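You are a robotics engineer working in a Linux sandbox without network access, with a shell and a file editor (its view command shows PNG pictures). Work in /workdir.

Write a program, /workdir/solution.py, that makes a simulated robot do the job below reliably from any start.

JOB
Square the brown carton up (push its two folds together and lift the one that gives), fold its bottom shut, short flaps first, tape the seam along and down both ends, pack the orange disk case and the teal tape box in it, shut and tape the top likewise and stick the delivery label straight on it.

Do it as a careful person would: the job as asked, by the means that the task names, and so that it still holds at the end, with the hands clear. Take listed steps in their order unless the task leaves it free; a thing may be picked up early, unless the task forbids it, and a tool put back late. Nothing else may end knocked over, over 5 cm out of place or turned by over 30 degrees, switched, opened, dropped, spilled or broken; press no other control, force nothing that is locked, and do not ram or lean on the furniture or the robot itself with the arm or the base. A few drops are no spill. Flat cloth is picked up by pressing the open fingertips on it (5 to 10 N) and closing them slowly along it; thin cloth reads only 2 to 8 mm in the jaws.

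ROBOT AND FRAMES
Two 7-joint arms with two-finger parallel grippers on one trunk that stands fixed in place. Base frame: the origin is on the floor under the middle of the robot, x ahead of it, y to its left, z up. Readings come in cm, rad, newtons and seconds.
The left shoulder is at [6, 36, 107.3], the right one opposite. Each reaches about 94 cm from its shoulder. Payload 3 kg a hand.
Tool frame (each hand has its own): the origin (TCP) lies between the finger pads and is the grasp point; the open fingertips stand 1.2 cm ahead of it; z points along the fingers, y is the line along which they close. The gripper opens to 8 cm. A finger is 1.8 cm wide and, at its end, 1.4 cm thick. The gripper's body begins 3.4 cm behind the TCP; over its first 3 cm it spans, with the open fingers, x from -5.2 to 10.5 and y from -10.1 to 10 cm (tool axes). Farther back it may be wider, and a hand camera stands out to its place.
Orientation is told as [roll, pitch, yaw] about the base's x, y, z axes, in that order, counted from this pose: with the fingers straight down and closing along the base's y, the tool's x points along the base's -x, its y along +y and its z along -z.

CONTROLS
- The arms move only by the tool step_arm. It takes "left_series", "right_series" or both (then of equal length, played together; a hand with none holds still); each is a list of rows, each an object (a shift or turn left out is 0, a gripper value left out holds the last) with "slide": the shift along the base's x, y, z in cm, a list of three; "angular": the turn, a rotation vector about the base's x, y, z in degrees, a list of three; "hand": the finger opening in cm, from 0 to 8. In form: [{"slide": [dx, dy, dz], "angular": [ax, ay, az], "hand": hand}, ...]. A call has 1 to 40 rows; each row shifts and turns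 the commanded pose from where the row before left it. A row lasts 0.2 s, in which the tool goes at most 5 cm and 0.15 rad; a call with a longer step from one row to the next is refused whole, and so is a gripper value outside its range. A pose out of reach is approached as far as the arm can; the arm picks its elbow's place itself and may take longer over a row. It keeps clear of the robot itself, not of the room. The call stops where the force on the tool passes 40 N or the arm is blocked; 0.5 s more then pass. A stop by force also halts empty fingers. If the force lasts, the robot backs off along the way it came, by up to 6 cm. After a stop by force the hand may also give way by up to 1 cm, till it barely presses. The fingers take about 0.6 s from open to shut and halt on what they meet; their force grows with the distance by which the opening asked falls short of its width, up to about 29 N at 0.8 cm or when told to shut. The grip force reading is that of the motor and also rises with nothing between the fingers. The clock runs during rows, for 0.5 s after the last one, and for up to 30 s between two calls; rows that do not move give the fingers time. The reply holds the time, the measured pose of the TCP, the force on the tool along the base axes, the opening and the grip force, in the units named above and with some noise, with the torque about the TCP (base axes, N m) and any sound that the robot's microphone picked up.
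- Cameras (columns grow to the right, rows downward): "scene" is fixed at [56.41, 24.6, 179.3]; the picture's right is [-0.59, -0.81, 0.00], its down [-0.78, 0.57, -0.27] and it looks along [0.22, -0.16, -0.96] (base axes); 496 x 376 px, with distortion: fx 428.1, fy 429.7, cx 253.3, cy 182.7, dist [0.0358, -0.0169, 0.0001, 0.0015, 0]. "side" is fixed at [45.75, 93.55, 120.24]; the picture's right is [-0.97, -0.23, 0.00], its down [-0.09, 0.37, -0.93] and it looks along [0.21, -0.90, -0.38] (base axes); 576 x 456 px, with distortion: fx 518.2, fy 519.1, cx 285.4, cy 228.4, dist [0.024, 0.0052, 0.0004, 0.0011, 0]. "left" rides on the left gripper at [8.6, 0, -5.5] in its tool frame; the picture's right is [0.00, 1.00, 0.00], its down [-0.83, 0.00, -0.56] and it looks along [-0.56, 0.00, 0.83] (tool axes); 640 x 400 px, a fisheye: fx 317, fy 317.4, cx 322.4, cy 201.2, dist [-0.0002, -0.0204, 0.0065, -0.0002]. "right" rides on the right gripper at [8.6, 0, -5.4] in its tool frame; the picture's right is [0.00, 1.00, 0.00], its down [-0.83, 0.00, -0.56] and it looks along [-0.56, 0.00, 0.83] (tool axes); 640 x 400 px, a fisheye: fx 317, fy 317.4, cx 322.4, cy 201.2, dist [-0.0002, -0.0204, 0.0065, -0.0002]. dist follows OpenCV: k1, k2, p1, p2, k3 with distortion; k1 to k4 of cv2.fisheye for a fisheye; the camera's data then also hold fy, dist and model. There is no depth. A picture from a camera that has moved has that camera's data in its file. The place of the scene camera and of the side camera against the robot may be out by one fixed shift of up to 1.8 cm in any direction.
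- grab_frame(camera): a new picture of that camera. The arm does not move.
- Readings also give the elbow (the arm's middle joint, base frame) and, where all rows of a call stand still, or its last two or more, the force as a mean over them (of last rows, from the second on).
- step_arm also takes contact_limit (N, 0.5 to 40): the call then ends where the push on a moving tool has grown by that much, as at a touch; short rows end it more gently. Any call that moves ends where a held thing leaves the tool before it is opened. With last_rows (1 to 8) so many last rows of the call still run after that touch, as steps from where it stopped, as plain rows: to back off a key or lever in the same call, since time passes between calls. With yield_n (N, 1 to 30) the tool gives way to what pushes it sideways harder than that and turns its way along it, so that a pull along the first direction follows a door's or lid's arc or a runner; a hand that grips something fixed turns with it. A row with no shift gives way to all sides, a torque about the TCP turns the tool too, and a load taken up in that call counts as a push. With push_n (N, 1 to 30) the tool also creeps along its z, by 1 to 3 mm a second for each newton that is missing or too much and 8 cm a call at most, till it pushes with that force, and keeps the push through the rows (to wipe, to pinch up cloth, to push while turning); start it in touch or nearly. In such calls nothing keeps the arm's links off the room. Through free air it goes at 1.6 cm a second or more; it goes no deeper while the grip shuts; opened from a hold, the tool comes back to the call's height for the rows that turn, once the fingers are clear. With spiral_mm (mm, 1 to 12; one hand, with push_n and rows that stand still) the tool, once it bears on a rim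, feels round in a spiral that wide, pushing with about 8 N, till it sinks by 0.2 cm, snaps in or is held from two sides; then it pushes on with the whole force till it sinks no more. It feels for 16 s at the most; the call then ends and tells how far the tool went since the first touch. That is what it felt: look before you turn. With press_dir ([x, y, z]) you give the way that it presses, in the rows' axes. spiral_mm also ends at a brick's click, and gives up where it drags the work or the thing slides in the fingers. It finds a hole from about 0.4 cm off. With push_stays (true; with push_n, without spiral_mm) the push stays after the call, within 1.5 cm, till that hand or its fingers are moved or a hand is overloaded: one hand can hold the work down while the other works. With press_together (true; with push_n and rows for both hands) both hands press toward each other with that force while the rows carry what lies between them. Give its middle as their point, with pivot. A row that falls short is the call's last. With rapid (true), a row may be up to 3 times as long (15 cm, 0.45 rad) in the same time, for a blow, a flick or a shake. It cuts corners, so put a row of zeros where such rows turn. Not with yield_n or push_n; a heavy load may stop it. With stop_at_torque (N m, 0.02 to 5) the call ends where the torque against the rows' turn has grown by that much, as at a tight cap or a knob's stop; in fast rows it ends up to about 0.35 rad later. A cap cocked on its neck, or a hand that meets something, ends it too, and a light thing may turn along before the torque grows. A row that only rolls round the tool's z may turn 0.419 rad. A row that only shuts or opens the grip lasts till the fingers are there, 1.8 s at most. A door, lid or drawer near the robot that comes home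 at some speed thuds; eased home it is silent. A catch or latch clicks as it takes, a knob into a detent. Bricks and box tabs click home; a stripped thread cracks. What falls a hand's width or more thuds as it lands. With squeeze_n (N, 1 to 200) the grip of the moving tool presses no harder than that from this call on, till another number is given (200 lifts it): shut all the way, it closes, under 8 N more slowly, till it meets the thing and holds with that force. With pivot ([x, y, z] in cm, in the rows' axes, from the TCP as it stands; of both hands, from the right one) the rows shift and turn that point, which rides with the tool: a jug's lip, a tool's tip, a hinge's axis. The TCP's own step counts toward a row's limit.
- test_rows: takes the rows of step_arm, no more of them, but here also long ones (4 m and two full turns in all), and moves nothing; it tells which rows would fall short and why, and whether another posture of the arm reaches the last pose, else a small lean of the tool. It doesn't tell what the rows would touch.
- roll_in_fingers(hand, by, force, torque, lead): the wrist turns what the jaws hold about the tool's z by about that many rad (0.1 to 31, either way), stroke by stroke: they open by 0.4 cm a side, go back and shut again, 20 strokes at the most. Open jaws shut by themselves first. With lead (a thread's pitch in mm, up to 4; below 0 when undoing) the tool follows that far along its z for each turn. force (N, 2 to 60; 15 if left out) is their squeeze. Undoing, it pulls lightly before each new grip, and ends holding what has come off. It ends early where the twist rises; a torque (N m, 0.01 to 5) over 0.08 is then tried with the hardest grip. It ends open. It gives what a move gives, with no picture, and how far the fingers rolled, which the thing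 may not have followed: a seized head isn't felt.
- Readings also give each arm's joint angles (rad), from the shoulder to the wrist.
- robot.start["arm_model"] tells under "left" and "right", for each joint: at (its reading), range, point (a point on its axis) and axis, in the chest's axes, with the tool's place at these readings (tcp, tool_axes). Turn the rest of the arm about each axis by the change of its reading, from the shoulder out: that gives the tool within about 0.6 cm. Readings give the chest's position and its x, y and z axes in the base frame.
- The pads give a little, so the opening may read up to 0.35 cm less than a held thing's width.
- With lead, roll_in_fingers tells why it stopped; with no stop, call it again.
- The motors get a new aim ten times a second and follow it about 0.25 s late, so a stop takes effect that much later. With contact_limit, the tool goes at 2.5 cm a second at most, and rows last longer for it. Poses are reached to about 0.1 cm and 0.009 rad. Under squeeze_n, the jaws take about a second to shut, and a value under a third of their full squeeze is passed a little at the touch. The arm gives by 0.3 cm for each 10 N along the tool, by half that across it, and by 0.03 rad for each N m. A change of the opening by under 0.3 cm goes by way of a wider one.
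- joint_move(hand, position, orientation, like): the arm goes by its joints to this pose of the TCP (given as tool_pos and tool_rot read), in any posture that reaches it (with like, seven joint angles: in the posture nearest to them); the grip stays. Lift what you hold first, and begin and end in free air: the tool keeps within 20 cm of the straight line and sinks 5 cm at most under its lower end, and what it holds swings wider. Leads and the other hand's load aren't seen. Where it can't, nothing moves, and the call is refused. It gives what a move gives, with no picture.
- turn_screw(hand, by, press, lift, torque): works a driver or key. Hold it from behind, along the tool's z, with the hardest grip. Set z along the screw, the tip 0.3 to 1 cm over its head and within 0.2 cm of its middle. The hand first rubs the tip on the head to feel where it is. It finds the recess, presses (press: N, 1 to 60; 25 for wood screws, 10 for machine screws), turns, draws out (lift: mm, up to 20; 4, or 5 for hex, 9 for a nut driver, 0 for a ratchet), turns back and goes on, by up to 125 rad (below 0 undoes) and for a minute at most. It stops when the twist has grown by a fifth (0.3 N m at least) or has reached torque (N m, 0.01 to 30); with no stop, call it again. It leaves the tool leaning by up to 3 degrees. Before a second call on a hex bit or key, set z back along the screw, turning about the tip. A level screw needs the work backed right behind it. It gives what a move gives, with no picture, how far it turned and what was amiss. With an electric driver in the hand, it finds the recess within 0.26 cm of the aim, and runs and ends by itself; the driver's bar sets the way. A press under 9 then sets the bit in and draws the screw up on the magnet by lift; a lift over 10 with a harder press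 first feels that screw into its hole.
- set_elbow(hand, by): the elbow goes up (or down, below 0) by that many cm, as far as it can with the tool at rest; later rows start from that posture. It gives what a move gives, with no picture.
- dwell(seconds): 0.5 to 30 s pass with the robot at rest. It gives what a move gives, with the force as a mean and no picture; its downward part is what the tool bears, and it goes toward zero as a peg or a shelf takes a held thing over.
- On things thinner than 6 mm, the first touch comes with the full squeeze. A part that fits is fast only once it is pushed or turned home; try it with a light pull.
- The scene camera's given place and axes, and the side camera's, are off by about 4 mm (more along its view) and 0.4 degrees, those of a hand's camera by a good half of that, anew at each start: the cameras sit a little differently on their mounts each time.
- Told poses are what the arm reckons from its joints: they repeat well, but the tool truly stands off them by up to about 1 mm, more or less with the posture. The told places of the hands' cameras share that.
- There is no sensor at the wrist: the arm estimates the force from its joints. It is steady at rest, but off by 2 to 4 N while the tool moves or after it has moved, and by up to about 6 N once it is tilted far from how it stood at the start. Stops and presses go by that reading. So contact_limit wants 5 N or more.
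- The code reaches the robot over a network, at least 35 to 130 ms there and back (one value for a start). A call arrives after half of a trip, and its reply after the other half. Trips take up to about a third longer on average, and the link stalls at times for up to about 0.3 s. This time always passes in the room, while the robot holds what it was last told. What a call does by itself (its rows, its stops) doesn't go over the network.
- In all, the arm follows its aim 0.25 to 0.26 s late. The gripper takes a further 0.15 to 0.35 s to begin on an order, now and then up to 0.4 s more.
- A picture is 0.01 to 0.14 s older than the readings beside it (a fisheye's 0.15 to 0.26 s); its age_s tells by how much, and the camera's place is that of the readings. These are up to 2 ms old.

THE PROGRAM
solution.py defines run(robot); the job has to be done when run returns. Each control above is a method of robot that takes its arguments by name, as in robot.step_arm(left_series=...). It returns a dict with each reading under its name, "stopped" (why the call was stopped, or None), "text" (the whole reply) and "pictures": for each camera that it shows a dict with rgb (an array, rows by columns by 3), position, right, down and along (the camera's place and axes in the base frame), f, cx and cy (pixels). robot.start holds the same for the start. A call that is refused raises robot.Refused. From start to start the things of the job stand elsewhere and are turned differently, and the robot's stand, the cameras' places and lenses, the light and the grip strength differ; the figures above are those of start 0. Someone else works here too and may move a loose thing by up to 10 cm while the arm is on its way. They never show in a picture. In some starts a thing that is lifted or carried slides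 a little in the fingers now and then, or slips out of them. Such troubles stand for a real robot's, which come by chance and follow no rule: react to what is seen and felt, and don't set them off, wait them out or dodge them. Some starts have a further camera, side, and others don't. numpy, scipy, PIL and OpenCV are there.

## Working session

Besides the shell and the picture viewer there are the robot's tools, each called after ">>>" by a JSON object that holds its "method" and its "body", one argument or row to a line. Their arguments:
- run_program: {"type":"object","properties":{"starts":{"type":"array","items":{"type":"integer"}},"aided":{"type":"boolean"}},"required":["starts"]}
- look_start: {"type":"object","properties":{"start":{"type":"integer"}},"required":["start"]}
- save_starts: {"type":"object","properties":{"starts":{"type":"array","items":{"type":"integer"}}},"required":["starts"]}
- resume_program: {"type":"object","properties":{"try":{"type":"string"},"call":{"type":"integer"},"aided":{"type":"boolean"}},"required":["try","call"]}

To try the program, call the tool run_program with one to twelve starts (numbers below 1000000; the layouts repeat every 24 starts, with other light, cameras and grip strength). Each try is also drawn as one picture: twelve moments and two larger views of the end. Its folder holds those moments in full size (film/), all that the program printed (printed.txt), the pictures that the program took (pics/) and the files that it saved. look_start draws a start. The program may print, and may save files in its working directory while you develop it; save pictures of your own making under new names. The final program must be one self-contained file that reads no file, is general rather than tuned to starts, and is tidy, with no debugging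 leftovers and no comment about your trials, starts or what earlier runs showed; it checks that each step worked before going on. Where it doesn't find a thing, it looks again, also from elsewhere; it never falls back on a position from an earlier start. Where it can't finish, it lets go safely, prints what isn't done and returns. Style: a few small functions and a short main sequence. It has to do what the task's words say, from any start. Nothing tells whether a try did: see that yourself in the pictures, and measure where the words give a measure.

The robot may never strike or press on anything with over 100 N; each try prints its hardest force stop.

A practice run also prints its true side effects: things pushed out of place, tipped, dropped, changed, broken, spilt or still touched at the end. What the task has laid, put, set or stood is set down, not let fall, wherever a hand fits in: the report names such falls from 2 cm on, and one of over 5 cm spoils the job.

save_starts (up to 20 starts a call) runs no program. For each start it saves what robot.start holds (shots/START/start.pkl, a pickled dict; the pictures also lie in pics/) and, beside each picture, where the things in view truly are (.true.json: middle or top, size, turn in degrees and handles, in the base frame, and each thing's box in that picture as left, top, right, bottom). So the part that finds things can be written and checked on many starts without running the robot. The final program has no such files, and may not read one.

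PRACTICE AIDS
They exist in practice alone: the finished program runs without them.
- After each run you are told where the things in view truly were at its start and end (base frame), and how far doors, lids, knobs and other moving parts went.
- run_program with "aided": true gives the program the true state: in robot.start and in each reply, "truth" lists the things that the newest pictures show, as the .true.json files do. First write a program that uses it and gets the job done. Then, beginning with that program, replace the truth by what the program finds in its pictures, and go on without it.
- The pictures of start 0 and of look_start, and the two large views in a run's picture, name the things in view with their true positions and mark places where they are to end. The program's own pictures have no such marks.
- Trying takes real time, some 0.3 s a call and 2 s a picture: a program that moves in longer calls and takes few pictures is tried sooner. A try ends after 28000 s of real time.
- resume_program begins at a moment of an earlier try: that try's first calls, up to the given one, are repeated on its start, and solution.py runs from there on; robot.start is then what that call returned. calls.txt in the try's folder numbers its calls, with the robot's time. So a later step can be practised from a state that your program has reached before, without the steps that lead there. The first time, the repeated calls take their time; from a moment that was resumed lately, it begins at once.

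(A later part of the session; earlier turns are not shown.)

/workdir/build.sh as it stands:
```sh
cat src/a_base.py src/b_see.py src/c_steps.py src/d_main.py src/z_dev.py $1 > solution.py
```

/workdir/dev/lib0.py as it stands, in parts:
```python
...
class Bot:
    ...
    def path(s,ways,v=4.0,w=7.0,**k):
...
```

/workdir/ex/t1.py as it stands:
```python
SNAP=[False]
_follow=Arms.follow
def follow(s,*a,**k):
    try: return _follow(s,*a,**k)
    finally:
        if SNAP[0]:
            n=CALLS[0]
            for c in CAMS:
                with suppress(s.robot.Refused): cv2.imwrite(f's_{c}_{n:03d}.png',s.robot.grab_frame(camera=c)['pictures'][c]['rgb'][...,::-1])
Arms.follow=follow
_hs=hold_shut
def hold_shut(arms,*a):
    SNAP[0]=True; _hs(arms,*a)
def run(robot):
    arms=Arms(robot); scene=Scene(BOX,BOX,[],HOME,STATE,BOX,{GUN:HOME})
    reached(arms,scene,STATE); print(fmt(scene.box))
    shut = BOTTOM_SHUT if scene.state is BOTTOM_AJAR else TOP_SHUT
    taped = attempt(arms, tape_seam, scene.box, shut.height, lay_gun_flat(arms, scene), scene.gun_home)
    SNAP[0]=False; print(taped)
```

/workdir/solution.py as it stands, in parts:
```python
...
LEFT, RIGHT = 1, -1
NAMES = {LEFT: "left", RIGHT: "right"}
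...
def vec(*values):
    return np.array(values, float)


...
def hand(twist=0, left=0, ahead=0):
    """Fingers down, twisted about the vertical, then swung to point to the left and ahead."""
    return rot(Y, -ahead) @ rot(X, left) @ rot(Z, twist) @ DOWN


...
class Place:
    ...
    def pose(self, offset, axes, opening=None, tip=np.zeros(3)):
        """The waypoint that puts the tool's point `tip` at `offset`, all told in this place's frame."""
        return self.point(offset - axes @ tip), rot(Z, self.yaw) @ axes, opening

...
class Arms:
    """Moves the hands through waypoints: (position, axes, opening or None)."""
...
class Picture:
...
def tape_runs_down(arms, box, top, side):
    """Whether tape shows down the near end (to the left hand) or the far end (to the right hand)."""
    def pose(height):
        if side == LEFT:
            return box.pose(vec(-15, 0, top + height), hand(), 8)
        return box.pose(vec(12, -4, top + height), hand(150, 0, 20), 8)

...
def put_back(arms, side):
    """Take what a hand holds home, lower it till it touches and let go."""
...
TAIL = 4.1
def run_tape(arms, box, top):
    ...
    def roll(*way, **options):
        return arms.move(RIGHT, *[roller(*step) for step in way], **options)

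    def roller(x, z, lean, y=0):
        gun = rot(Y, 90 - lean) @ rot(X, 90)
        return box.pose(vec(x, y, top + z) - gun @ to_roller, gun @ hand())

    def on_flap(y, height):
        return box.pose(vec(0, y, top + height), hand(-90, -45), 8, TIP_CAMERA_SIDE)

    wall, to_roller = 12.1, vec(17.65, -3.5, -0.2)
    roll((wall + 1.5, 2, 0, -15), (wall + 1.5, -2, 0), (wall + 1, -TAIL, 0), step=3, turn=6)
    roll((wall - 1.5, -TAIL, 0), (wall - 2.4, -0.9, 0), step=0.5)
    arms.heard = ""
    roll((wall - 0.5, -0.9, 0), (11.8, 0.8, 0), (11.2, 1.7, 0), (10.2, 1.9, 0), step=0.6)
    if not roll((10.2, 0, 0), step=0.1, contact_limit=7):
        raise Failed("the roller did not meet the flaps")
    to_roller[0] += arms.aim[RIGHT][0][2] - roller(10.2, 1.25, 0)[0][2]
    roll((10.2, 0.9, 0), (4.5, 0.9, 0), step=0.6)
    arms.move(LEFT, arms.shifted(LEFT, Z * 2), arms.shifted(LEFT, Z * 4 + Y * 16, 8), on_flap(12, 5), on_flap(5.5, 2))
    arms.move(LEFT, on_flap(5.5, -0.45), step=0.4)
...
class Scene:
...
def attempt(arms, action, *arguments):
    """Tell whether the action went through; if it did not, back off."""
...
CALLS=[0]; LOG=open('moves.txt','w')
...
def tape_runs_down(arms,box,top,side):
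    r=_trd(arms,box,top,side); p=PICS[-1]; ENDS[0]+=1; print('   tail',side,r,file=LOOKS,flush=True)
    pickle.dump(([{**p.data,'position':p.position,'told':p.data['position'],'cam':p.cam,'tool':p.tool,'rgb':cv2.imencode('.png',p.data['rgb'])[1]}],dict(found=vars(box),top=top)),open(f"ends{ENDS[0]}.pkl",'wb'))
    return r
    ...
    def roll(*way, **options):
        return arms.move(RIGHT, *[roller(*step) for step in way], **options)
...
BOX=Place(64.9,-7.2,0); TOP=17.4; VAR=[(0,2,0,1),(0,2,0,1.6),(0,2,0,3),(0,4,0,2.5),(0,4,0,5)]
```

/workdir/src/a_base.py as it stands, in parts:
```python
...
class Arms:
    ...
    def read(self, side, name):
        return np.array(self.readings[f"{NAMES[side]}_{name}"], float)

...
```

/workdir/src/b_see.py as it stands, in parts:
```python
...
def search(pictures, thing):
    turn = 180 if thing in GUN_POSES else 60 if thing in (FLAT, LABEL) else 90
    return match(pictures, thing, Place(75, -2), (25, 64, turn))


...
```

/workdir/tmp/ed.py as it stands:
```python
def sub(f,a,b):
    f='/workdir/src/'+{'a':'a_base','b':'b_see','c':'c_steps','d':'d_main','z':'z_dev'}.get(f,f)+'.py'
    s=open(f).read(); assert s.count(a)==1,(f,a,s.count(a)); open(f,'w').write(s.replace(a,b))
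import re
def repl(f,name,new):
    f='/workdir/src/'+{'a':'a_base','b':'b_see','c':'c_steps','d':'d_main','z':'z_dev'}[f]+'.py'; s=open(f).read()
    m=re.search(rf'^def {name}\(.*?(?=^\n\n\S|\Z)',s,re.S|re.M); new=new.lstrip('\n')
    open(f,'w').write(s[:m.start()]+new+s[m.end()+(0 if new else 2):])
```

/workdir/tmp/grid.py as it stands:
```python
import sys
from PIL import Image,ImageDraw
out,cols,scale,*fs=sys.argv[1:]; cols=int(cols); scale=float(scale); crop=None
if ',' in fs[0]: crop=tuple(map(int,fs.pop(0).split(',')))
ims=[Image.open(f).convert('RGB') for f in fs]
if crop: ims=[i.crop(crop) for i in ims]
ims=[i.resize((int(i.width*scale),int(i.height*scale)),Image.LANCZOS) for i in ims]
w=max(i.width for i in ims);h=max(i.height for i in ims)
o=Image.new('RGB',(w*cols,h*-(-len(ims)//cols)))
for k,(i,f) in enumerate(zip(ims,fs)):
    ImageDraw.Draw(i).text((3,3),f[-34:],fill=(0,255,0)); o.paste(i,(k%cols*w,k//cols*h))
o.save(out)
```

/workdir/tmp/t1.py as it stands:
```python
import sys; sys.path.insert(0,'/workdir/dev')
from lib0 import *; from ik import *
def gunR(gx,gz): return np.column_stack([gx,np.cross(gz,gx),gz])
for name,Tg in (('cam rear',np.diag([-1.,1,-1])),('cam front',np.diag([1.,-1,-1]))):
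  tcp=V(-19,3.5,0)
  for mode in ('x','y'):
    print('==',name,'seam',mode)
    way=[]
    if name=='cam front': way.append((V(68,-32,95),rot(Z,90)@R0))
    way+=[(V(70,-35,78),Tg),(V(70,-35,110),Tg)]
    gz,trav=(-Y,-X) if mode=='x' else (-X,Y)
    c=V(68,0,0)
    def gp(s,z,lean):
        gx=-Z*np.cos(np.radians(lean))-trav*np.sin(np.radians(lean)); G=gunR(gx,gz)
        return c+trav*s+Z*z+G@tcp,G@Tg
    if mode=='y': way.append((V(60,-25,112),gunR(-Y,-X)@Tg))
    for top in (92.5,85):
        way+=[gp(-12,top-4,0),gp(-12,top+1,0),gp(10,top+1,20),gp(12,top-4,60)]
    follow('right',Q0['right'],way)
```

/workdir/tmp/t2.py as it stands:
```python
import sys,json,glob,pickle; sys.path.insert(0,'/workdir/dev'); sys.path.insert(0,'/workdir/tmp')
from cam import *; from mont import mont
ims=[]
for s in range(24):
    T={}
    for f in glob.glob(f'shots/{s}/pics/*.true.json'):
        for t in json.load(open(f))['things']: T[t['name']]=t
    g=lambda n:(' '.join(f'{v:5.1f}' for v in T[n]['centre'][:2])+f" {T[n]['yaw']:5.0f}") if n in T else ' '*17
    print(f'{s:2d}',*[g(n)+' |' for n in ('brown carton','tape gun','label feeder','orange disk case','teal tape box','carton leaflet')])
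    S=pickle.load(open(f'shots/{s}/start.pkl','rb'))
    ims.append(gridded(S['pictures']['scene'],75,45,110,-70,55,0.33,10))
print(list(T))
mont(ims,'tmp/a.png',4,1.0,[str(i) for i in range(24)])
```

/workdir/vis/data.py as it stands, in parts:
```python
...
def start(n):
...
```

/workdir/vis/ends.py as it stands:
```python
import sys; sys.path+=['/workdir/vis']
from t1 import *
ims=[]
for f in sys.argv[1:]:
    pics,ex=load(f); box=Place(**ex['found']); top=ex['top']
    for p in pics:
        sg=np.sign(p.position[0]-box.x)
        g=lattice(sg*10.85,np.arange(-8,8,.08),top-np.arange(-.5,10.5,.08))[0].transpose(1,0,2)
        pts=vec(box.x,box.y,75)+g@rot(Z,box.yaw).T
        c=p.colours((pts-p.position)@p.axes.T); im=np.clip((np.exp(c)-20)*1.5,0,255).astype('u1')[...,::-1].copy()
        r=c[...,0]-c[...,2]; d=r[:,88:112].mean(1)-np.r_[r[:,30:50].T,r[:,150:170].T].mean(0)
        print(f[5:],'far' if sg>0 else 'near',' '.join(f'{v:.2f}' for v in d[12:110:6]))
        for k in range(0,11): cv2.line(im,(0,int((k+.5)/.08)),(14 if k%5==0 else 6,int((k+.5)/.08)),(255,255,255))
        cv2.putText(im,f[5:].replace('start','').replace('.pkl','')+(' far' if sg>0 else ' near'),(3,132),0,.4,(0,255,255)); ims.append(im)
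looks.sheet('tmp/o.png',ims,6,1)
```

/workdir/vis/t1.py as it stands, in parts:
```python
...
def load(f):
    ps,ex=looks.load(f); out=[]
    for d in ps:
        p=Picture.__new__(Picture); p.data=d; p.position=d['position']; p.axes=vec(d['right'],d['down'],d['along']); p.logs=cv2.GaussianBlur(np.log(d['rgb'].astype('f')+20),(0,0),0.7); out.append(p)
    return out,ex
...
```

>>> {"method": "resume_program", "body": {
  "try": "064_start65",
  "call": 143
}}

```text
start 65: the program ran to its end; ended at 335 s after 40 calls; force stops 0; side effects: delivery back bottom is still touched; delivery front bottom is still touched; delivery gun is still touched; picture: runs/067_start65/film.png
truly, at the start (base frame, cm): brown carton middle [68.8, -5.9, 75.2], turned -74.0 degrees; orange disk case middle [60.8, 19.7, 76.7], turned 65.0 degrees; brown carton inside top [64.8, -7.1, 82.8], turned -74.0 degrees; teal tape box middle [72.9, 20.8, 76.2], turned -98.0 degrees; delivery label middle [87.1, 14.7, 82.5], turned -123.0 degrees; brown carton left bottom flap middle [60.0, -5.3, 75.8], turned to 0.0 degrees (shut 90.0, open 0.0); brown carton front bottom flap middle [60.5, -8.3, 75.2], turned to 0.0 degrees (shut 90.0, open 0.0); brown carton back bottom flap middle [64.7, -22.7, 76.1], turned to 0.0 degrees (shut 90.0, open 0.0); brown carton left wall middle [68.0, -3.0, 75.8], turned to 2.0 degrees (shut 90.0, open 0.0); brown carton right bottom flap middle [66.0, -25.5, 75.4], turned to -0.0 degrees (shut 90.0, open 0.0); brown carton back wall middle [73.0, -20.3, 76.1], turned to 178.0 degrees (shut 90.0, open 0.0); brown carton right wall middle [73.9, -23.2, 75.4], turned to 2.0 degrees (shut 90.0, open 0.0); brown carton left top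 flap middle [75.9, -0.7, 75.8], turned to 0.0 degrees (shut 90.0, open 0.0); brown carton front top flap middle [77.1, -3.5, 75.2], turned to 0.0 degrees (shut 90.0, open 0.0); brown carton back top flap middle [81.3, -17.8, 76.1], turned to 0.0 degrees (shut 90.0, open 0.0); red tape gun middle [76.6, -39.8, 77.9], turned 8.0 degrees
truly, at the end (base frame, cm): brown carton middle [64.7, -14.8, 87.4], turned 0.0 degrees; orange disk case middle [59.8, 41.9, 76.7], turned 90.0 degrees; brown carton inside top [64.7, -7.1, 91.6], turned 0.0 degrees; teal tape box middle [59.8, 31.3, 76.2], turned -91.0 degrees; delivery label middle [87.1, 14.7, 82.5], turned -123.0 degrees; brown carton left bottom flap middle [58.1, -7.3, 91.3], turned to 97.3 degrees (shut 90.0, open 0.0); brown carton left wall middle [54.3, -7.1, 87.4], turned to 87.4 degrees (shut 90.0, open 0.0); red tape gun middle [83.3, -6.7, 103.9], turned 90.0 degrees; brown carton front bottom flap middle [64.7, -11.0, 92.2], turned to 90.5 degrees (shut 90.0, open 0.0); brown carton back bottom flap middle [65.3, -3.2, 92.2], turned to 90.5 degrees (shut 90.0, open 0.0); brown carton back wall middle [65.3, 0.6, 87.4], turned to 92.6 degrees (shut 90.0, open 0.0); brown carton left top flap middle [54.3, -7.1, 79.1], turned to -0.0 degrees (shut 90.0, open 0.0); brown carton right bottom flap middle [71.9, -6.9, 91.4], turned to 96.7 degrees (shut 90.0, open 0.0); brown carton front top flap middle [64.7, -14.7, 78.8], turned to 0.9 degrees (shut 90.0, open 0.0); brown carton right wall middle [75.7, -7.0, 87.4], turned to 87.4 degrees (shut 90.0, open 0.0); label feeder middle [89.2, 13.3, 78.7], turned -123.0 degrees
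truly, parts that move: brown carton left bottom flap turns from 90 (shut) to 0 (open) degrees: 0 at the start, 0 to 97.3 on the way, 97.3 at the end; brown carton front bottom flap turns from 90 (shut) to 0 (open) degrees: 0 at the start, 0 to 90.5 on the way, 90.5 at the end; brown carton back bottom flap turns from 90 (shut) to 0 (open) degrees: 0 at the start, 0 to 90.5 on the way, 90.5 at the end; brown carton left wall turns from 90 (shut) to 0 (open) degrees: 2 at the start, 2 to 87.4 on the way, 87.4 at the end; brown carton right bottom flap turns from 90 (shut) to 0 (open) degrees: -0 at the start, -0 to 96.7 on the way, 96.7 at the end; brown carton back wall turns from 90 (shut) to 0 (open) degrees: 178 at the start, 92.6 to 178 on the way, 92.6 at the end; brown carton right wall turns from 90 (shut) to 0 (open) degrees: 2 at the start, 2 to 87.4 on the way, 87.4 at the end; brown carton left top flap turns from 90 (shut) to 0 (open) degrees: 0 at the start, 0 to 0 on the way, -0 at the end
0 2 0 1
   pressed R 7.20 1.70 -3.10 T -0.44 -0.55 0.10 o 2.36 L -0.90 1.10 9.00 []
   rolled R 3.20 1.20 -6.40 T -0.15 -0.35 -0.48 o 2.36 L -1.10 0.60 8.90 []
0 2 0 1.6
   pressed R 7.00 -0.50 -5.60 T 0.19 -0.52 0.12 o 2.36 L -1.00 -0.20 8.80 []
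   rolled R 5.20 2.90 -6.10 T -0.08 -0.44 -0.31 o 2.36 L -0.80 0.20 9.40 []
0 2 0 3
   pressed R 5.90 2.40 -7.40 T 0.09 -0.55 0.11 o 2.36 L -1.50 -0.90 10.10 []
   rolled R 4.70 -0.40 -7.10 T -0.27 -0.57 -0.20 o 2.36 L -1.90 -0.50 9.90 []
0 4 0 2.5
   pressed R 7.00 2.10 -6.10 T 0.26 -0.58 -0.03 o 2.56 L -1.60 -0.50 10.30 []
   rolled R 6.80 0.90 -6.20 T -0.08 -0.54 0.08 o 2.56 L -1.40 0.40 10.00 []
0 4 0 5
   pressed R 5.50 2.20 -4.70 T 0.00 -0.55 -0.10 o 2.56 L -1.20 1.00 10.20 []
   rolled R 6.40 2.00 -6.60 T -0.14 -0.47 -0.27 o 2.56 L -2.00 1.00 10.20 []
```

View /workdir/tmp/o.png

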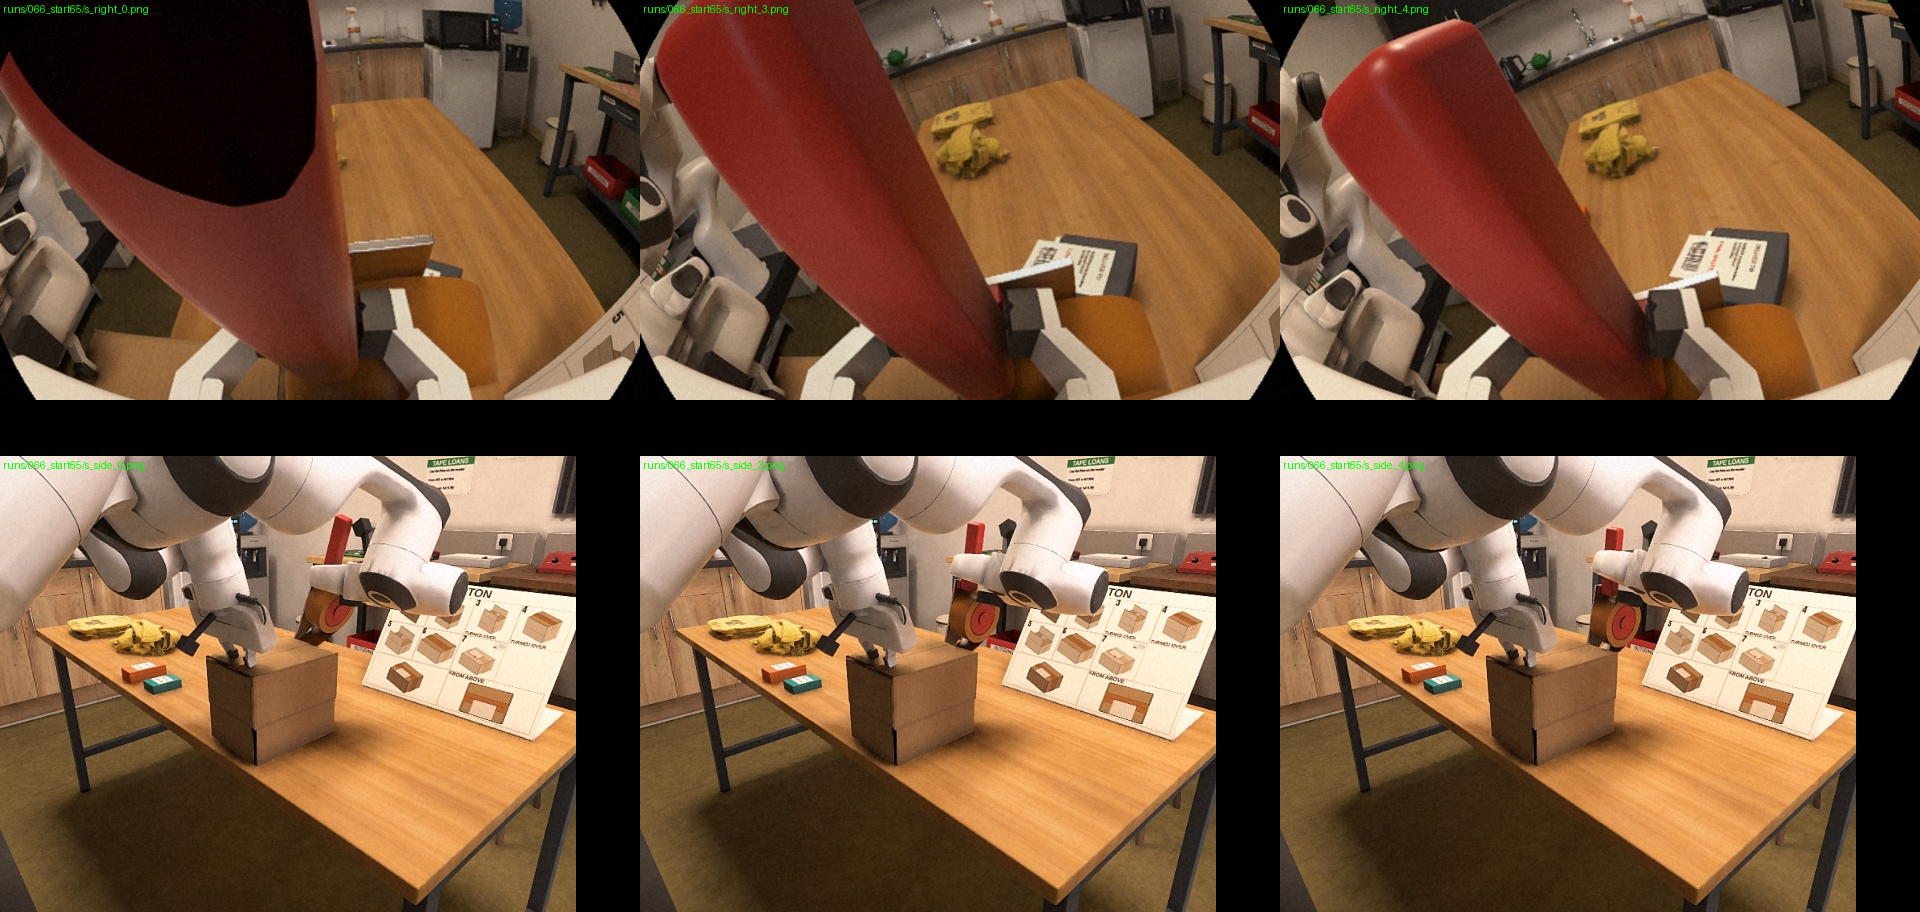

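```bash
cd /workdir && python3 tmp/grid.py tmp/o.png 4 .7 runs/064_start65/s_right_0{19,25,26,27,29,32,35,41}.png runs/064_start65/s_side_0{19,25,27,41}.png; ls runs/*/s_right* 2>/dev/null | cut -d/ -f2 | uniq; grep -l . runs/05[2-9]*/pics/*right.png | wc -l
```

```text
064_start65
065_start65
066_start65
067_start65
170
```

View /workdir/tmp/o.png

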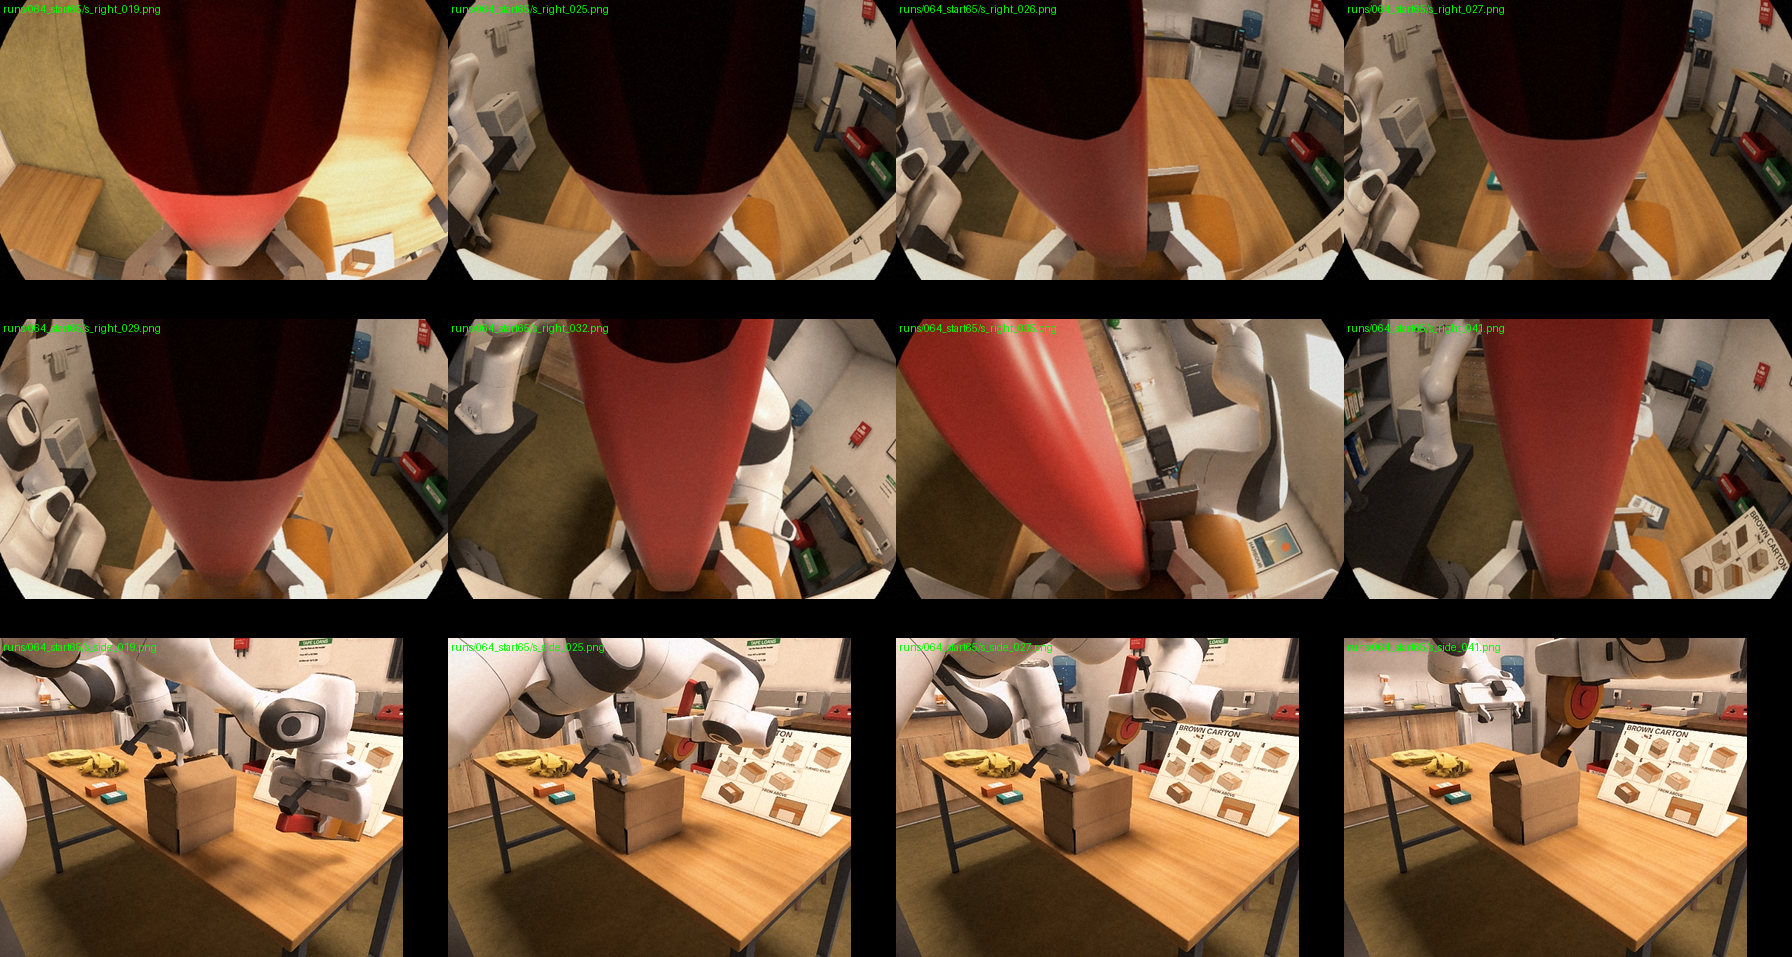

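```bash
cd /workdir && python3 - <<'EOF'
import re,glob,os
for d in sorted(glob.glob('runs/04[158]*')+glob.glob('runs/051*')+['runs/064_start65']):
    if not os.path.exists(d+'/texts.txt'): continue
    T={}
    for blk in re.split(r'^#',open(d+'/texts.txt').read(),flags=re.M)[1:]:
        n=int(blk.split()[0]); m=re.search(r'right_wrist_torque: \[(.*)\]',blk)
        if m: T[n]=[float(v) for v in m[1].split(',')]
    L=[l for l in open(d+'/moves.txt') if 'run_tape' in l]
    if not L: continue
    first=L[0].split()[1]
    for i,l in enumerate(L):
        if l.split()[1]==first and i+4<len(L) and 'left the tool' not in l:
            a,b=l,L[i+1]; g=int(re.findall(r'g(\d+)',b)[-1]) if 'stopped' not in b else 0
            if g>27: continue
            na,nb=(int(q.split()[0][1:]) for q in (a,b))
            z=lambda q:float(re.search(r'r p\[\S+ \S+ (\S+)\]',q)[1])
            print(d[5:],'g',g,'o',re.findall(r' o([\d.]+)',b)[-1],'Ty',T[na][1],T[nb][1],'rips',b.count('rip'),'touch z',round(z(L[i+3])-z(a),2))
EOF
```

```text
041_start3 g 22 o 2.31 Ty 0.13 -0.54 rips 1 touch z 5.29
045_start25 g 26 o 2.33 Ty -0.03 -1.02 rips 2 touch z 5.7
045_start25 g 26 o 2.37 Ty -0.35 -1.11 rips 2 touch z 5.94
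045_start27 g 22 o 2.37 Ty -0.13 -0.9 rips 2 touch z 5.41
045_start27 g 21 o 2.37 Ty -0.05 -0.72 rips 2 touch z 5.5
045_start28 g 26 o 2.36 Ty 0.53 -0.35 rips 2 touch z 5.63
045_start28 g 26 o 2.32 Ty 0.52 -0.26 rips 2 touch z 5.53
048_start35 g 25 o 2.35 Ty 0.07 -0.78 rips 2 touch z 5.74
048_start35 g 26 o 2.35 Ty 0.02 -0.85 rips 2 touch z 5.35
048_start37 g 25 o 2.32 Ty -0.31 -1.08 rips 2 touch z 5.57
048_start37 g 25 o 2.32 Ty -0.4 -1.05 rips 2 touch z 5.44
048_start40 g 24 o 2.32 Ty 0.05 -0.79 rips 2 touch z 5.67
048_start40 g 24 o 2.34 Ty 0.09 -0.52 rips 2 touch z 5.53
051_start49 g 21 o 2.37 Ty 0.43 -0.34 rips 0 touch z 5.61
051_start49 g 21 o 2.39 Ty 0.4 -0.35 rips 2 touch z 5.62
051_start49 g 21 o 2.35 Ty 0.49 -0.31 rips 2 touch z 5.5
064_start65 g 20 o 2.36 Ty 0.14 -0.48 rips 0 touch z 5.28
```

```bash
cd /workdir && cat > tmp/e1.py <<'EOF'
import sys; sys.path+=['/workdir/tmp']
from ed import *
sub('c','''    roll((wall + 1.5, 2, 0, -15), (wall + 1.5, -2, 0), (wall + 1, -TAIL, 0), step=3, turn=6)
''','''    roll((7, -2, 0, -19), step=3, turn=6)
    roll((7, -2, 0, -10.7), step=1)  # the carton's side straightens a gun that has drooped in the jaws
    roll((7, -2, 0, -13), (wall + 1.5, -2, 0, -13), (wall + 1.5, -2, 0), (wall + 1, -TAIL, 0), step=2.5)
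''')
EOF
python3 tmp/e1.py; cat > ex/t3.py <<'EOF'
_follow=Arms.follow
def follow(s,*a,**k):
    try: return _follow(s,*a,**k)
    finally:
        n=CALLS[0]
        for c in CAMS if n<=SNAPS else ():
            with suppress(s.robot.Refused): cv2.imwrite(f's_{c}_{n:03d}.png',s.robot.grab_frame(camera=c)['pictures'][c]['rgb'][...,::-1])
Arms.follow=follow
def run(robot):
    arms=Arms(robot)
    print(attempt(arms,run_tape,BOX,TOP))
EOF
sh build.sh ex/t3.py; echo "CAMS=('side','right'); SNAPS=5; BOX=Place(64.9,-7.2,0); TOP=17.4" >> solution.py; python3 -c "import solution"; rm -f looks.txt moves.txt
```

```text
(no output)
```

>>> {"method": "resume_program", "body": {
  "try": "064_start65",
  "call": 140
}}

```text
start 65: the program ran to its end; ended at 346 s after 29 calls; force stops 0; side effects: delivery gun is still touched; picture: runs/068_start65/film.png
truly, at the start (base frame, cm): brown carton middle [68.8, -5.9, 75.2], turned -74.0 degrees; orange disk case middle [60.8, 19.7, 76.7], turned 65.0 degrees; brown carton inside top [64.8, -7.1, 82.8], turned -74.0 degrees; teal tape box middle [72.9, 20.8, 76.2], turned -98.0 degrees; delivery label middle [87.1, 14.7, 82.5], turned -123.0 degrees; brown carton left bottom flap middle [60.0, -5.3, 75.8], turned to 0.0 degrees (shut 90.0, open 0.0); brown carton front bottom flap middle [60.5, -8.3, 75.2], turned to 0.0 degrees (shut 90.0, open 0.0); brown carton back bottom flap middle [64.7, -22.7, 76.1], turned to 0.0 degrees (shut 90.0, open 0.0); brown carton left wall middle [68.0, -3.0, 75.8], turned to 2.0 degrees (shut 90.0, open 0.0); brown carton right bottom flap middle [66.0, -25.5, 75.4], turned to -0.0 degrees (shut 90.0, open 0.0); brown carton back wall middle [73.0, -20.3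, 76.1], turned to 178.0 degrees (shut 90.0, open 0.0); brown carton right wall middle [73.9, -23.2, 75.4], turned to 2.0 degrees (shut 90.0, open 0.0); brown carton left top flap middle [75.9, -0.7, 75.8], turned to 0.0 degrees (shut 90.0, open 0.0); brown carton front top flap middle [77.1, -3.5, 75.2], turned to 0.0 degrees (shut 90.0, open 0.0); brown carton back top flap middle [81.3, -17.8, 76.1], turned to 0.0 degrees (shut 90.0, open 0.0); red tape gun middle [76.6, -39.8, 77.9], turned 8.0 degrees
truly, at the end (base frame, cm): brown carton middle [64.8, -14.7, 87.4], turned 0.0 degrees; orange disk case middle [59.8, 41.9, 76.7], turned 90.0 degrees; brown carton inside top [64.8, -7.1, 91.6], turned 0.0 degrees; teal tape box middle [59.8, 31.3, 76.2], turned -91.0 degrees; delivery label middle [87.1, 14.7, 82.5], turned -123.0 degrees; red tape gun middle [55.8, -29.3, 118.8], turned -7.0 degrees; brown carton back bottom flap middle [65.4, -3.2, 92.2], turned to 90.5 degrees (shut 90.0, open 0.0); brown carton back wall middle [65.4, 0.6, 87.4], turned to 92.6 degrees (shut 90.0, open 0.0); brown carton right bottom flap middle [72.0, -6.9, 91.4], turned to 96.7 degrees (shut 90.0, open 0.0); brown carton left bottom flap middle [58.2, -7.2, 91.3], turned to 97.3 degrees (shut 90.0, open 0.0); brown carton front bottom flap middle [64.8, -10.9, 92.2], turned to 90.3 degrees (shut 90.0, open 0.0); brown carton left wall middle [54.4, -7.1, 87.4], turned to 87.4 degrees (shut 90.0, open 0.0); brown carton right wall middle [75.8, -7.0, 87.4], turned to 87.4 degrees (shut 90.0, open 0.0); brown carton back top flap middle [65.4, 0.6, 78.8], turned to 0.8 degrees (shut 90.0, open 0.0); brown carton left top flap middle [54.4, -7.1, 79.2], turned to -0.0 degrees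 (shut 90.0, open 0.0); brown carton front top flap middle [64.8, -14.7, 78.8], turned to 0.6 degrees (shut 90.0, open 0.0)
truly, parts that move: brown carton left bottom flap turns from 90 (shut) to 0 (open) degrees: 0 at the start, 0 to 97.4 on the way, 97.3 at the end; brown carton front bottom flap turns from 90 (shut) to 0 (open) degrees: 0 at the start, 0 to 90.5 on the way, 90.3 at the end; brown carton back bottom flap turns from 90 (shut) to 0 (open) degrees: 0 at the start, 0 to 90.5 on the way, 90.5 at the end; brown carton left wall turns from 90 (shut) to 0 (open) degrees: 2 at the start, 2 to 87.4 on the way, 87.4 at the end; brown carton right bottom flap turns from 90 (shut) to 0 (open) degrees: -0 at the start, -0 to 96.7 on the way, 96.7 at the end; brown carton back wall turns from 90 (shut) to 0 (open) degrees: 178 at the start, 92.6 to 178 on the way, 92.6 at the end; brown carton right wall turns from 90 (shut) to 0 (open) degrees: 2 at the start, 2 to 87.4 on the way, 87.4 at the end; brown carton left top flap turns from 90 (shut) to 0 (open) degrees: 0 at the start, 0 to 0 on the way, -0 at the end
True
```

```bash
cd /workdir && d=$(ls -d runs/* | tail -1); cut -c1-200 $d/moves.txt | sed -E 's/ l p\[[^]]*\]//'; python3 tmp/grid.py tmp/o.png 4 .7 $d/s_right_00{1,2,3,4}.png $d/s_side_00{1,2,3,5}.png
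```

```text
#1 run_tape:698 t289.8 | F[-0.1 0.2 9.2] o3.88 g0 | r p[75.42 -26.39 107.97] F[3.2 1.9 -6.8] o2.2 g20  
#2 run_tape:699 t292.4 | F[0.6 0.3 8.6] o3.88 g0 | r p[75.44 -18.13 108.04] F[4.2 -1.8 -6.1] o2.2 g20  
#3 run_tape:700 t295.4 | F[-1.3 -0.4 8.7] o3.88 g0 | r p[81.49 -7.35 105.89] F[1.5 0.3 -6.5] o2.2 g20  
#4 run_tape:701 t298.6 | F[-1.6 0.5 9.6] o3.88 g0 | r p[78.23 -7.42 109.1] F[5.9 0.9 -8.8] o2.36 g20  
#5 run_tape:703 t301.5 | F[0.1 -0.7 9.3] o3.88 g0 | r p[78.65 -7.4 111.93] F[2.3 2.5 -5.7] o2.2 g20  
#6 run_tape:704 t303.9 | F[1.2 0.1 1.8] o3.98 g0 | r p[78.63 -7.39 111.62] F[2.3 0.9 -0.3] o2.2 g20 rip stopped in row 8 (right hand): the force on the tool changed by as much a
#7 run_tape:707 t306.7 | F[0.5 -0.5 0.8] o3.98 g0 | r p[72.95 -7.42 111.63] F[3.9 0.4 5.0] o2.2 g20 rip, rip 
#8 run_tape:708 t311.6 | F[0.4 0.0 0.1] o7.98 g0 | r p[72.93 -7.41 111.62] F[1.4 3.5 4.9] o2.2 g20  
#9 run_tape:709 t313.6 | F[-2.3 0.3 11.6] o7.96 g0 | r p[72.91 -7.39 111.62] F[1.2 3.1 3.3] o2.2 g20  
#10 run_tape:710 t320.6 | F[-1.6 -0.2 11.8] o7.96 g0 | r p[48.62 -7.38 110.5] F[4.8 1.8 0.4] o2.24 g20 rip, rip, rip, rip 
#11 run_tape:711 t325.4 | F[-1.0 -0.2 12.2] o7.96 g0 | r p[36.6 -7.39 101.38] F[3.5 0.9 -4.9] o2.2 g20  
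#12 run_tape:712 t327.0 | F[-0.7 -0.6 12.2] o7.96 g0 | r p[38.18 -7.4 101.36] F[-2.6 2.3 -4.8] o2.34 g20  
#13 run_tape:714 t329.4 | F[-0.2 -0.7 11.5] o7.96 g0 | r p[38.39 -7.36 98.09] F[-0.3 1.3 -5.5] o2.36 g20  
#14 run_tape:717 t334.0 | F[-1.8 0.1 11.7] o7.96 g0 | r p[44.1 -7.44 103.9] F[0.7 3.0 -9.3] o2.38 g20  
#15 run_tape:717 t335.5 | F[-1.2 -0.7 10.9] o7.96 g0 | r p[45.76 -7.46 104.82] F[1.8 2.5 -6.2] o2.38 g20  
#16 run_tape:717 t337.1 | F[-0.9 -0.6 10.1] o7.98 g0 | r p[47.55 -7.43 105.49] F[1.7 1.2 -6.2] o2.36 g20  
#17 run_tape:717 t338.8 | F[-0.3 -1.3 10.6] o7.98 g0 | r p[49.24 -7.37 106.26] F[-1.9 0.0 -0.1] o2.36 g20  
#18 run_tape:720 t342.9 | F[-2.0 -1.9 10.4] o7.98 g0 | r p[53.27 -29.41 122.6] F[1.9 -0.2 -5.5] o2.2 g20 snap 
#19 run_tape:721 t345.5 | F[0.0 -1.6 0.9] o7.98 g0 | r p[53.31 -29.41 122.61] F[2.2 0.4 -7.7] o2.2 g20  
```

View /workdir/tmp/o.png

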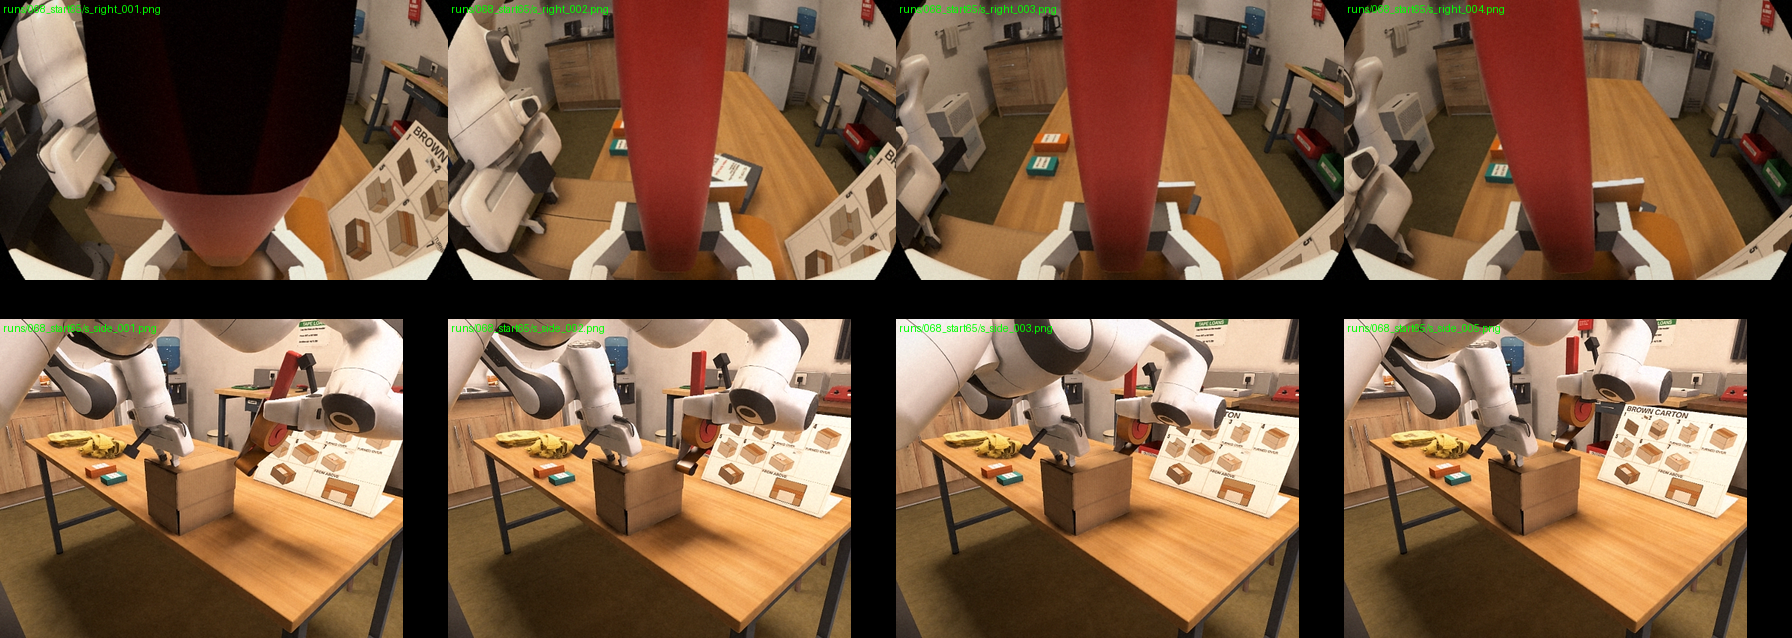

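```bash
cd /workdir && grep -A18 -E "^#(4|13|17) " runs/068_start65/texts.txt | grep -E "right_(joint|elbow|tool_pos|wrist)"; python3 - <<'EOF'
import pickle
s=pickle.load(open('shots/0/start.pkl','rb')); m=s['arm_model']['right']
print([j['range'] for j in (m['joints'] if isinstance(m,dict) and 'joints' in m else m)] if True else m)
EOF
cat > ex/t4.py <<'EOF'
def run(robot):
    arms=Arms(robot); arms.homes[RIGHT]=HOME.pose(vec(1,0,3.1),hand()); put_back(arms,RIGHT)
    for side in NAMES: print(tape_runs_down(arms,BOX,TOP,side))
EOF
sh build.sh ex/t4.py; echo "HOME=Place(72.2,-41.9,8); BOX=Place(65.1,-7.05,0); TOP=17.4" >> solution.py; python3 -c "import solution"; rm -f looks.txt moves.txt; tail -1 runs/068_start65/calls.txt; ls dev
```

```text
right_tool_pos: [78.23, -7.42, 109.1]
right_wrist_torque: [0.33, -0.46, 0.14]
right_joint angles: [0.41, 0.787, -0.435, 1.342, 1.88, 1.635, 1.063]
right_elbow: [32.82, -28.2, 124.3]
right_tool_pos: [38.39, -7.36, 98.09]
right_wrist_torque: [-0.16, 0.72, 0.5]
right_joint angles: [0.693, 0.002, -0.426, 2.758, 1.819, 1.468, -0.806]
right_elbow: [13.99, -33.79, 138.89]
right_tool_pos: [49.24, -7.37, 106.26]
right_wrist_torque: [-0.23, 0.61, 0.27]
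right_joint angles: [0.642, 0.021, -0.438, 2.468, 1.74, 1.452, 0.23]
right_elbow: [14.58, -33.9, 138.71]
169 345.5 s step_arm
b_stub.py
cam.py
e1.py
e10.py
e11.py
e12.py
e13.py
e14.py
e15.py
e16.py
e17.py
e2.py
e3.py
e4.py
e5.py
e6.py
e7.py
e8.py
e9.py
ik.py
lib0.py
lib1.py
lib2.py
lib3.py
mock.pyTraceback (most recent call last):
  File "<stdin>", line 3, in <module>
TypeError: string indices must be integers, not 'str'
```

>>> {"method": "resume_program", "body": {
  "try": "068_start65",
  "call": 169
}}

```text
start 65: the program ran to its end; ended at 378 s after 15 calls; force stops 0; side effects: none; picture: runs/069_start65/film.png
truly, at the start (base frame, cm): brown carton middle [68.8, -5.9, 75.2], turned -74.0 degrees; orange disk case middle [60.8, 19.7, 76.7], turned 65.0 degrees; brown carton inside top [64.8, -7.1, 82.8], turned -74.0 degrees; teal tape box middle [72.9, 20.8, 76.2], turned -98.0 degrees; delivery label middle [87.1, 14.7, 82.5], turned -123.0 degrees; brown carton left bottom flap middle [60.0, -5.3, 75.8], turned to 0.0 degrees (shut 90.0, open 0.0); brown carton front bottom flap middle [60.5, -8.3, 75.2], turned to 0.0 degrees (shut 90.0, open 0.0); brown carton back bottom flap middle [64.7, -22.7, 76.1], turned to 0.0 degrees (shut 90.0, open 0.0); brown carton left wall middle [68.0, -3.0, 75.8], turned to 2.0 degrees (shut 90.0, open 0.0); brown carton right bottom flap middle [66.0, -25.5, 75.4], turned to -0.0 degrees (shut 90.0, open 0.0); brown carton back wall middle [73.0, -20.3, 76.1], turned to 178.0 degrees (shut 90.0, open 0.0); brown carton right wall middle [73.9, -23.2, 75.4], turned to 2.0 degrees (shut 90.0, open 0.0); brown carton left top flap middle [75.9, -0.7, 75.8], turned to 0.0 degrees (shut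 90.0, open 0.0); brown carton front top flap middle [77.1, -3.5, 75.2], turned to 0.0 degrees (shut 90.0, open 0.0); brown carton back top flap middle [81.3, -17.8, 76.1], turned to 0.0 degrees (shut 90.0, open 0.0); red tape gun middle [76.6, -39.8, 77.9], turned 8.0 degrees
truly, at the end (base frame, cm): brown carton middle [64.8, -14.7, 87.4], turned 0.0 degrees; orange disk case middle [59.8, 41.9, 76.7], turned 90.0 degrees; brown carton inside top [64.8, -7.1, 91.6], turned 0.0 degrees; teal tape box middle [59.8, 31.3, 76.2], turned -91.0 degrees; delivery label middle [87.1, 14.7, 82.5], turned -123.0 degrees; brown carton right bottom flap middle [72.0, -6.9, 91.4], turned to 96.7 degrees (shut 90.0, open 0.0); brown carton front bottom flap middle [64.8, -10.9, 92.2], turned to 90.3 degrees (shut 90.0, open 0.0); brown carton right wall middle [75.8, -7.0, 87.4], turned to 87.4 degrees (shut 90.0, open 0.0); brown carton back bottom flap middle [65.4, -3.2, 92.2], turned to 90.5 degrees (shut 90.0, open 0.0); brown carton left bottom flap middle [58.2, -7.2, 91.3], turned to 97.3 degrees (shut 90.0, open 0.0); brown carton back wall middle [65.4, 0.6, 87.4], turned to 92.6 degrees (shut 90.0, open 0.0); brown carton right top flap middle [75.8, -7.0, 79.2], turned to -0.0 degrees (shut 90.0, open 0.0); brown carton left wall middle [54.4, -7.1, 87.4], turned to 87.4 degrees (shut 90.0, open 0.0); brown carton front top flap middle [64.8, -14.7, 78.8], turned to 0.6 degrees (shut 90.0, open 0.0); brown carton back top flap middle [65.4, 0.6, 78.8], turned to 0.8 degrees (shut 90.0, open 0.0); brown carton left top flap middle [54.4, -7.1, 79.2], turned to -0.0 degrees (shut 90.0, open 0.0)
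truly, parts that move: brown carton left bottom flap turns from 90 (shut) to 0 (open) degrees: 0 at the start, 0 to 97.4 on the way, 97.3 at the end; brown carton front bottom flap turns from 90 (shut) to 0 (open) degrees: 0 at the start, 0 to 90.5 on the way, 90.3 at the end; brown carton back bottom flap turns from 90 (shut) to 0 (open) degrees: 0 at the start, 0 to 90.5 on the way, 90.5 at the end; brown carton left wall turns from 90 (shut) to 0 (open) degrees: 2 at the start, 2 to 87.4 on the way, 87.4 at the end; brown carton right bottom flap turns from 90 (shut) to 0 (open) degrees: -0 at the start, -0 to 96.7 on the way, 96.7 at the end; brown carton back wall turns from 90 (shut) to 0 (open) degrees: 178 at the start, 92.6 to 178 on the way, 92.6 at the end; brown carton right wall turns from 90 (shut) to 0 (open) degrees: 2 at the start, 2 to 87.4 on the way, 87.4 at the end; brown carton left top flap turns from 90 (shut) to 0 (open) degrees: 0 at the start, 0 to 0 on the way, -0 at the end
False
False
```

```bash
cd /workdir && d=$(ls -d runs/* | tail -1); python3 vis/ends.py $d/ends*.pkl
```

```text
069_start65/ends1.pkl near 0.02 0.00 0.00 -0.01 0.00 0.00 0.00 0.01 -0.00 -0.00 -0.01 0.00 0.01 0.00 -0.01 -0.00 -0.01
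069_start65/ends2.pkl far 0.14 0.03 0.02 -0.01 0.00 -0.00 0.01 -0.00 -0.00 -0.00 -0.00 -0.00 0.00 -0.00 -0.00 0.01 0.01
```

View /workdir/tmp/o.png

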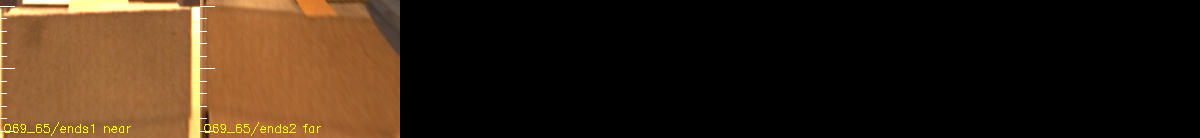

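```bash
cd /workdir && sh build.sh ex/t2.py; echo "BOX=Place(64.9,-7.2,0); TOP=17.4; VAR=[(0,.3,t,.5) for t in (6,9,12,15,18,21,24)]" >> solution.py; python3 -c "import solution"; rm -f looks.txt moves.txt; sed -n 147,151p runs/068_start65/calls.txt; for d in runs/04[158]* runs/051*; do grep -h "take:" $d/moves.txt | grep -E "r p.* o2\.[12]" | head -1 | sed -E 's/.* g([0-9]+) *$/\1/'; done | sort -n | tr '\n' ' '
```

```text
147 295.4 s step_arm
148 295.4 s grab_frame
149 295.6 s grab_frame
150 298.6 s step_arm
151 298.6 s grab_frame
21 21 22 24 25 25 26 26 28 28 29 30 30 30 31 32 32 32 32 32 33 33 35 35 36 37 37 38 38 40 40 41 41 42 42 43 43 44 44 45 45 
```

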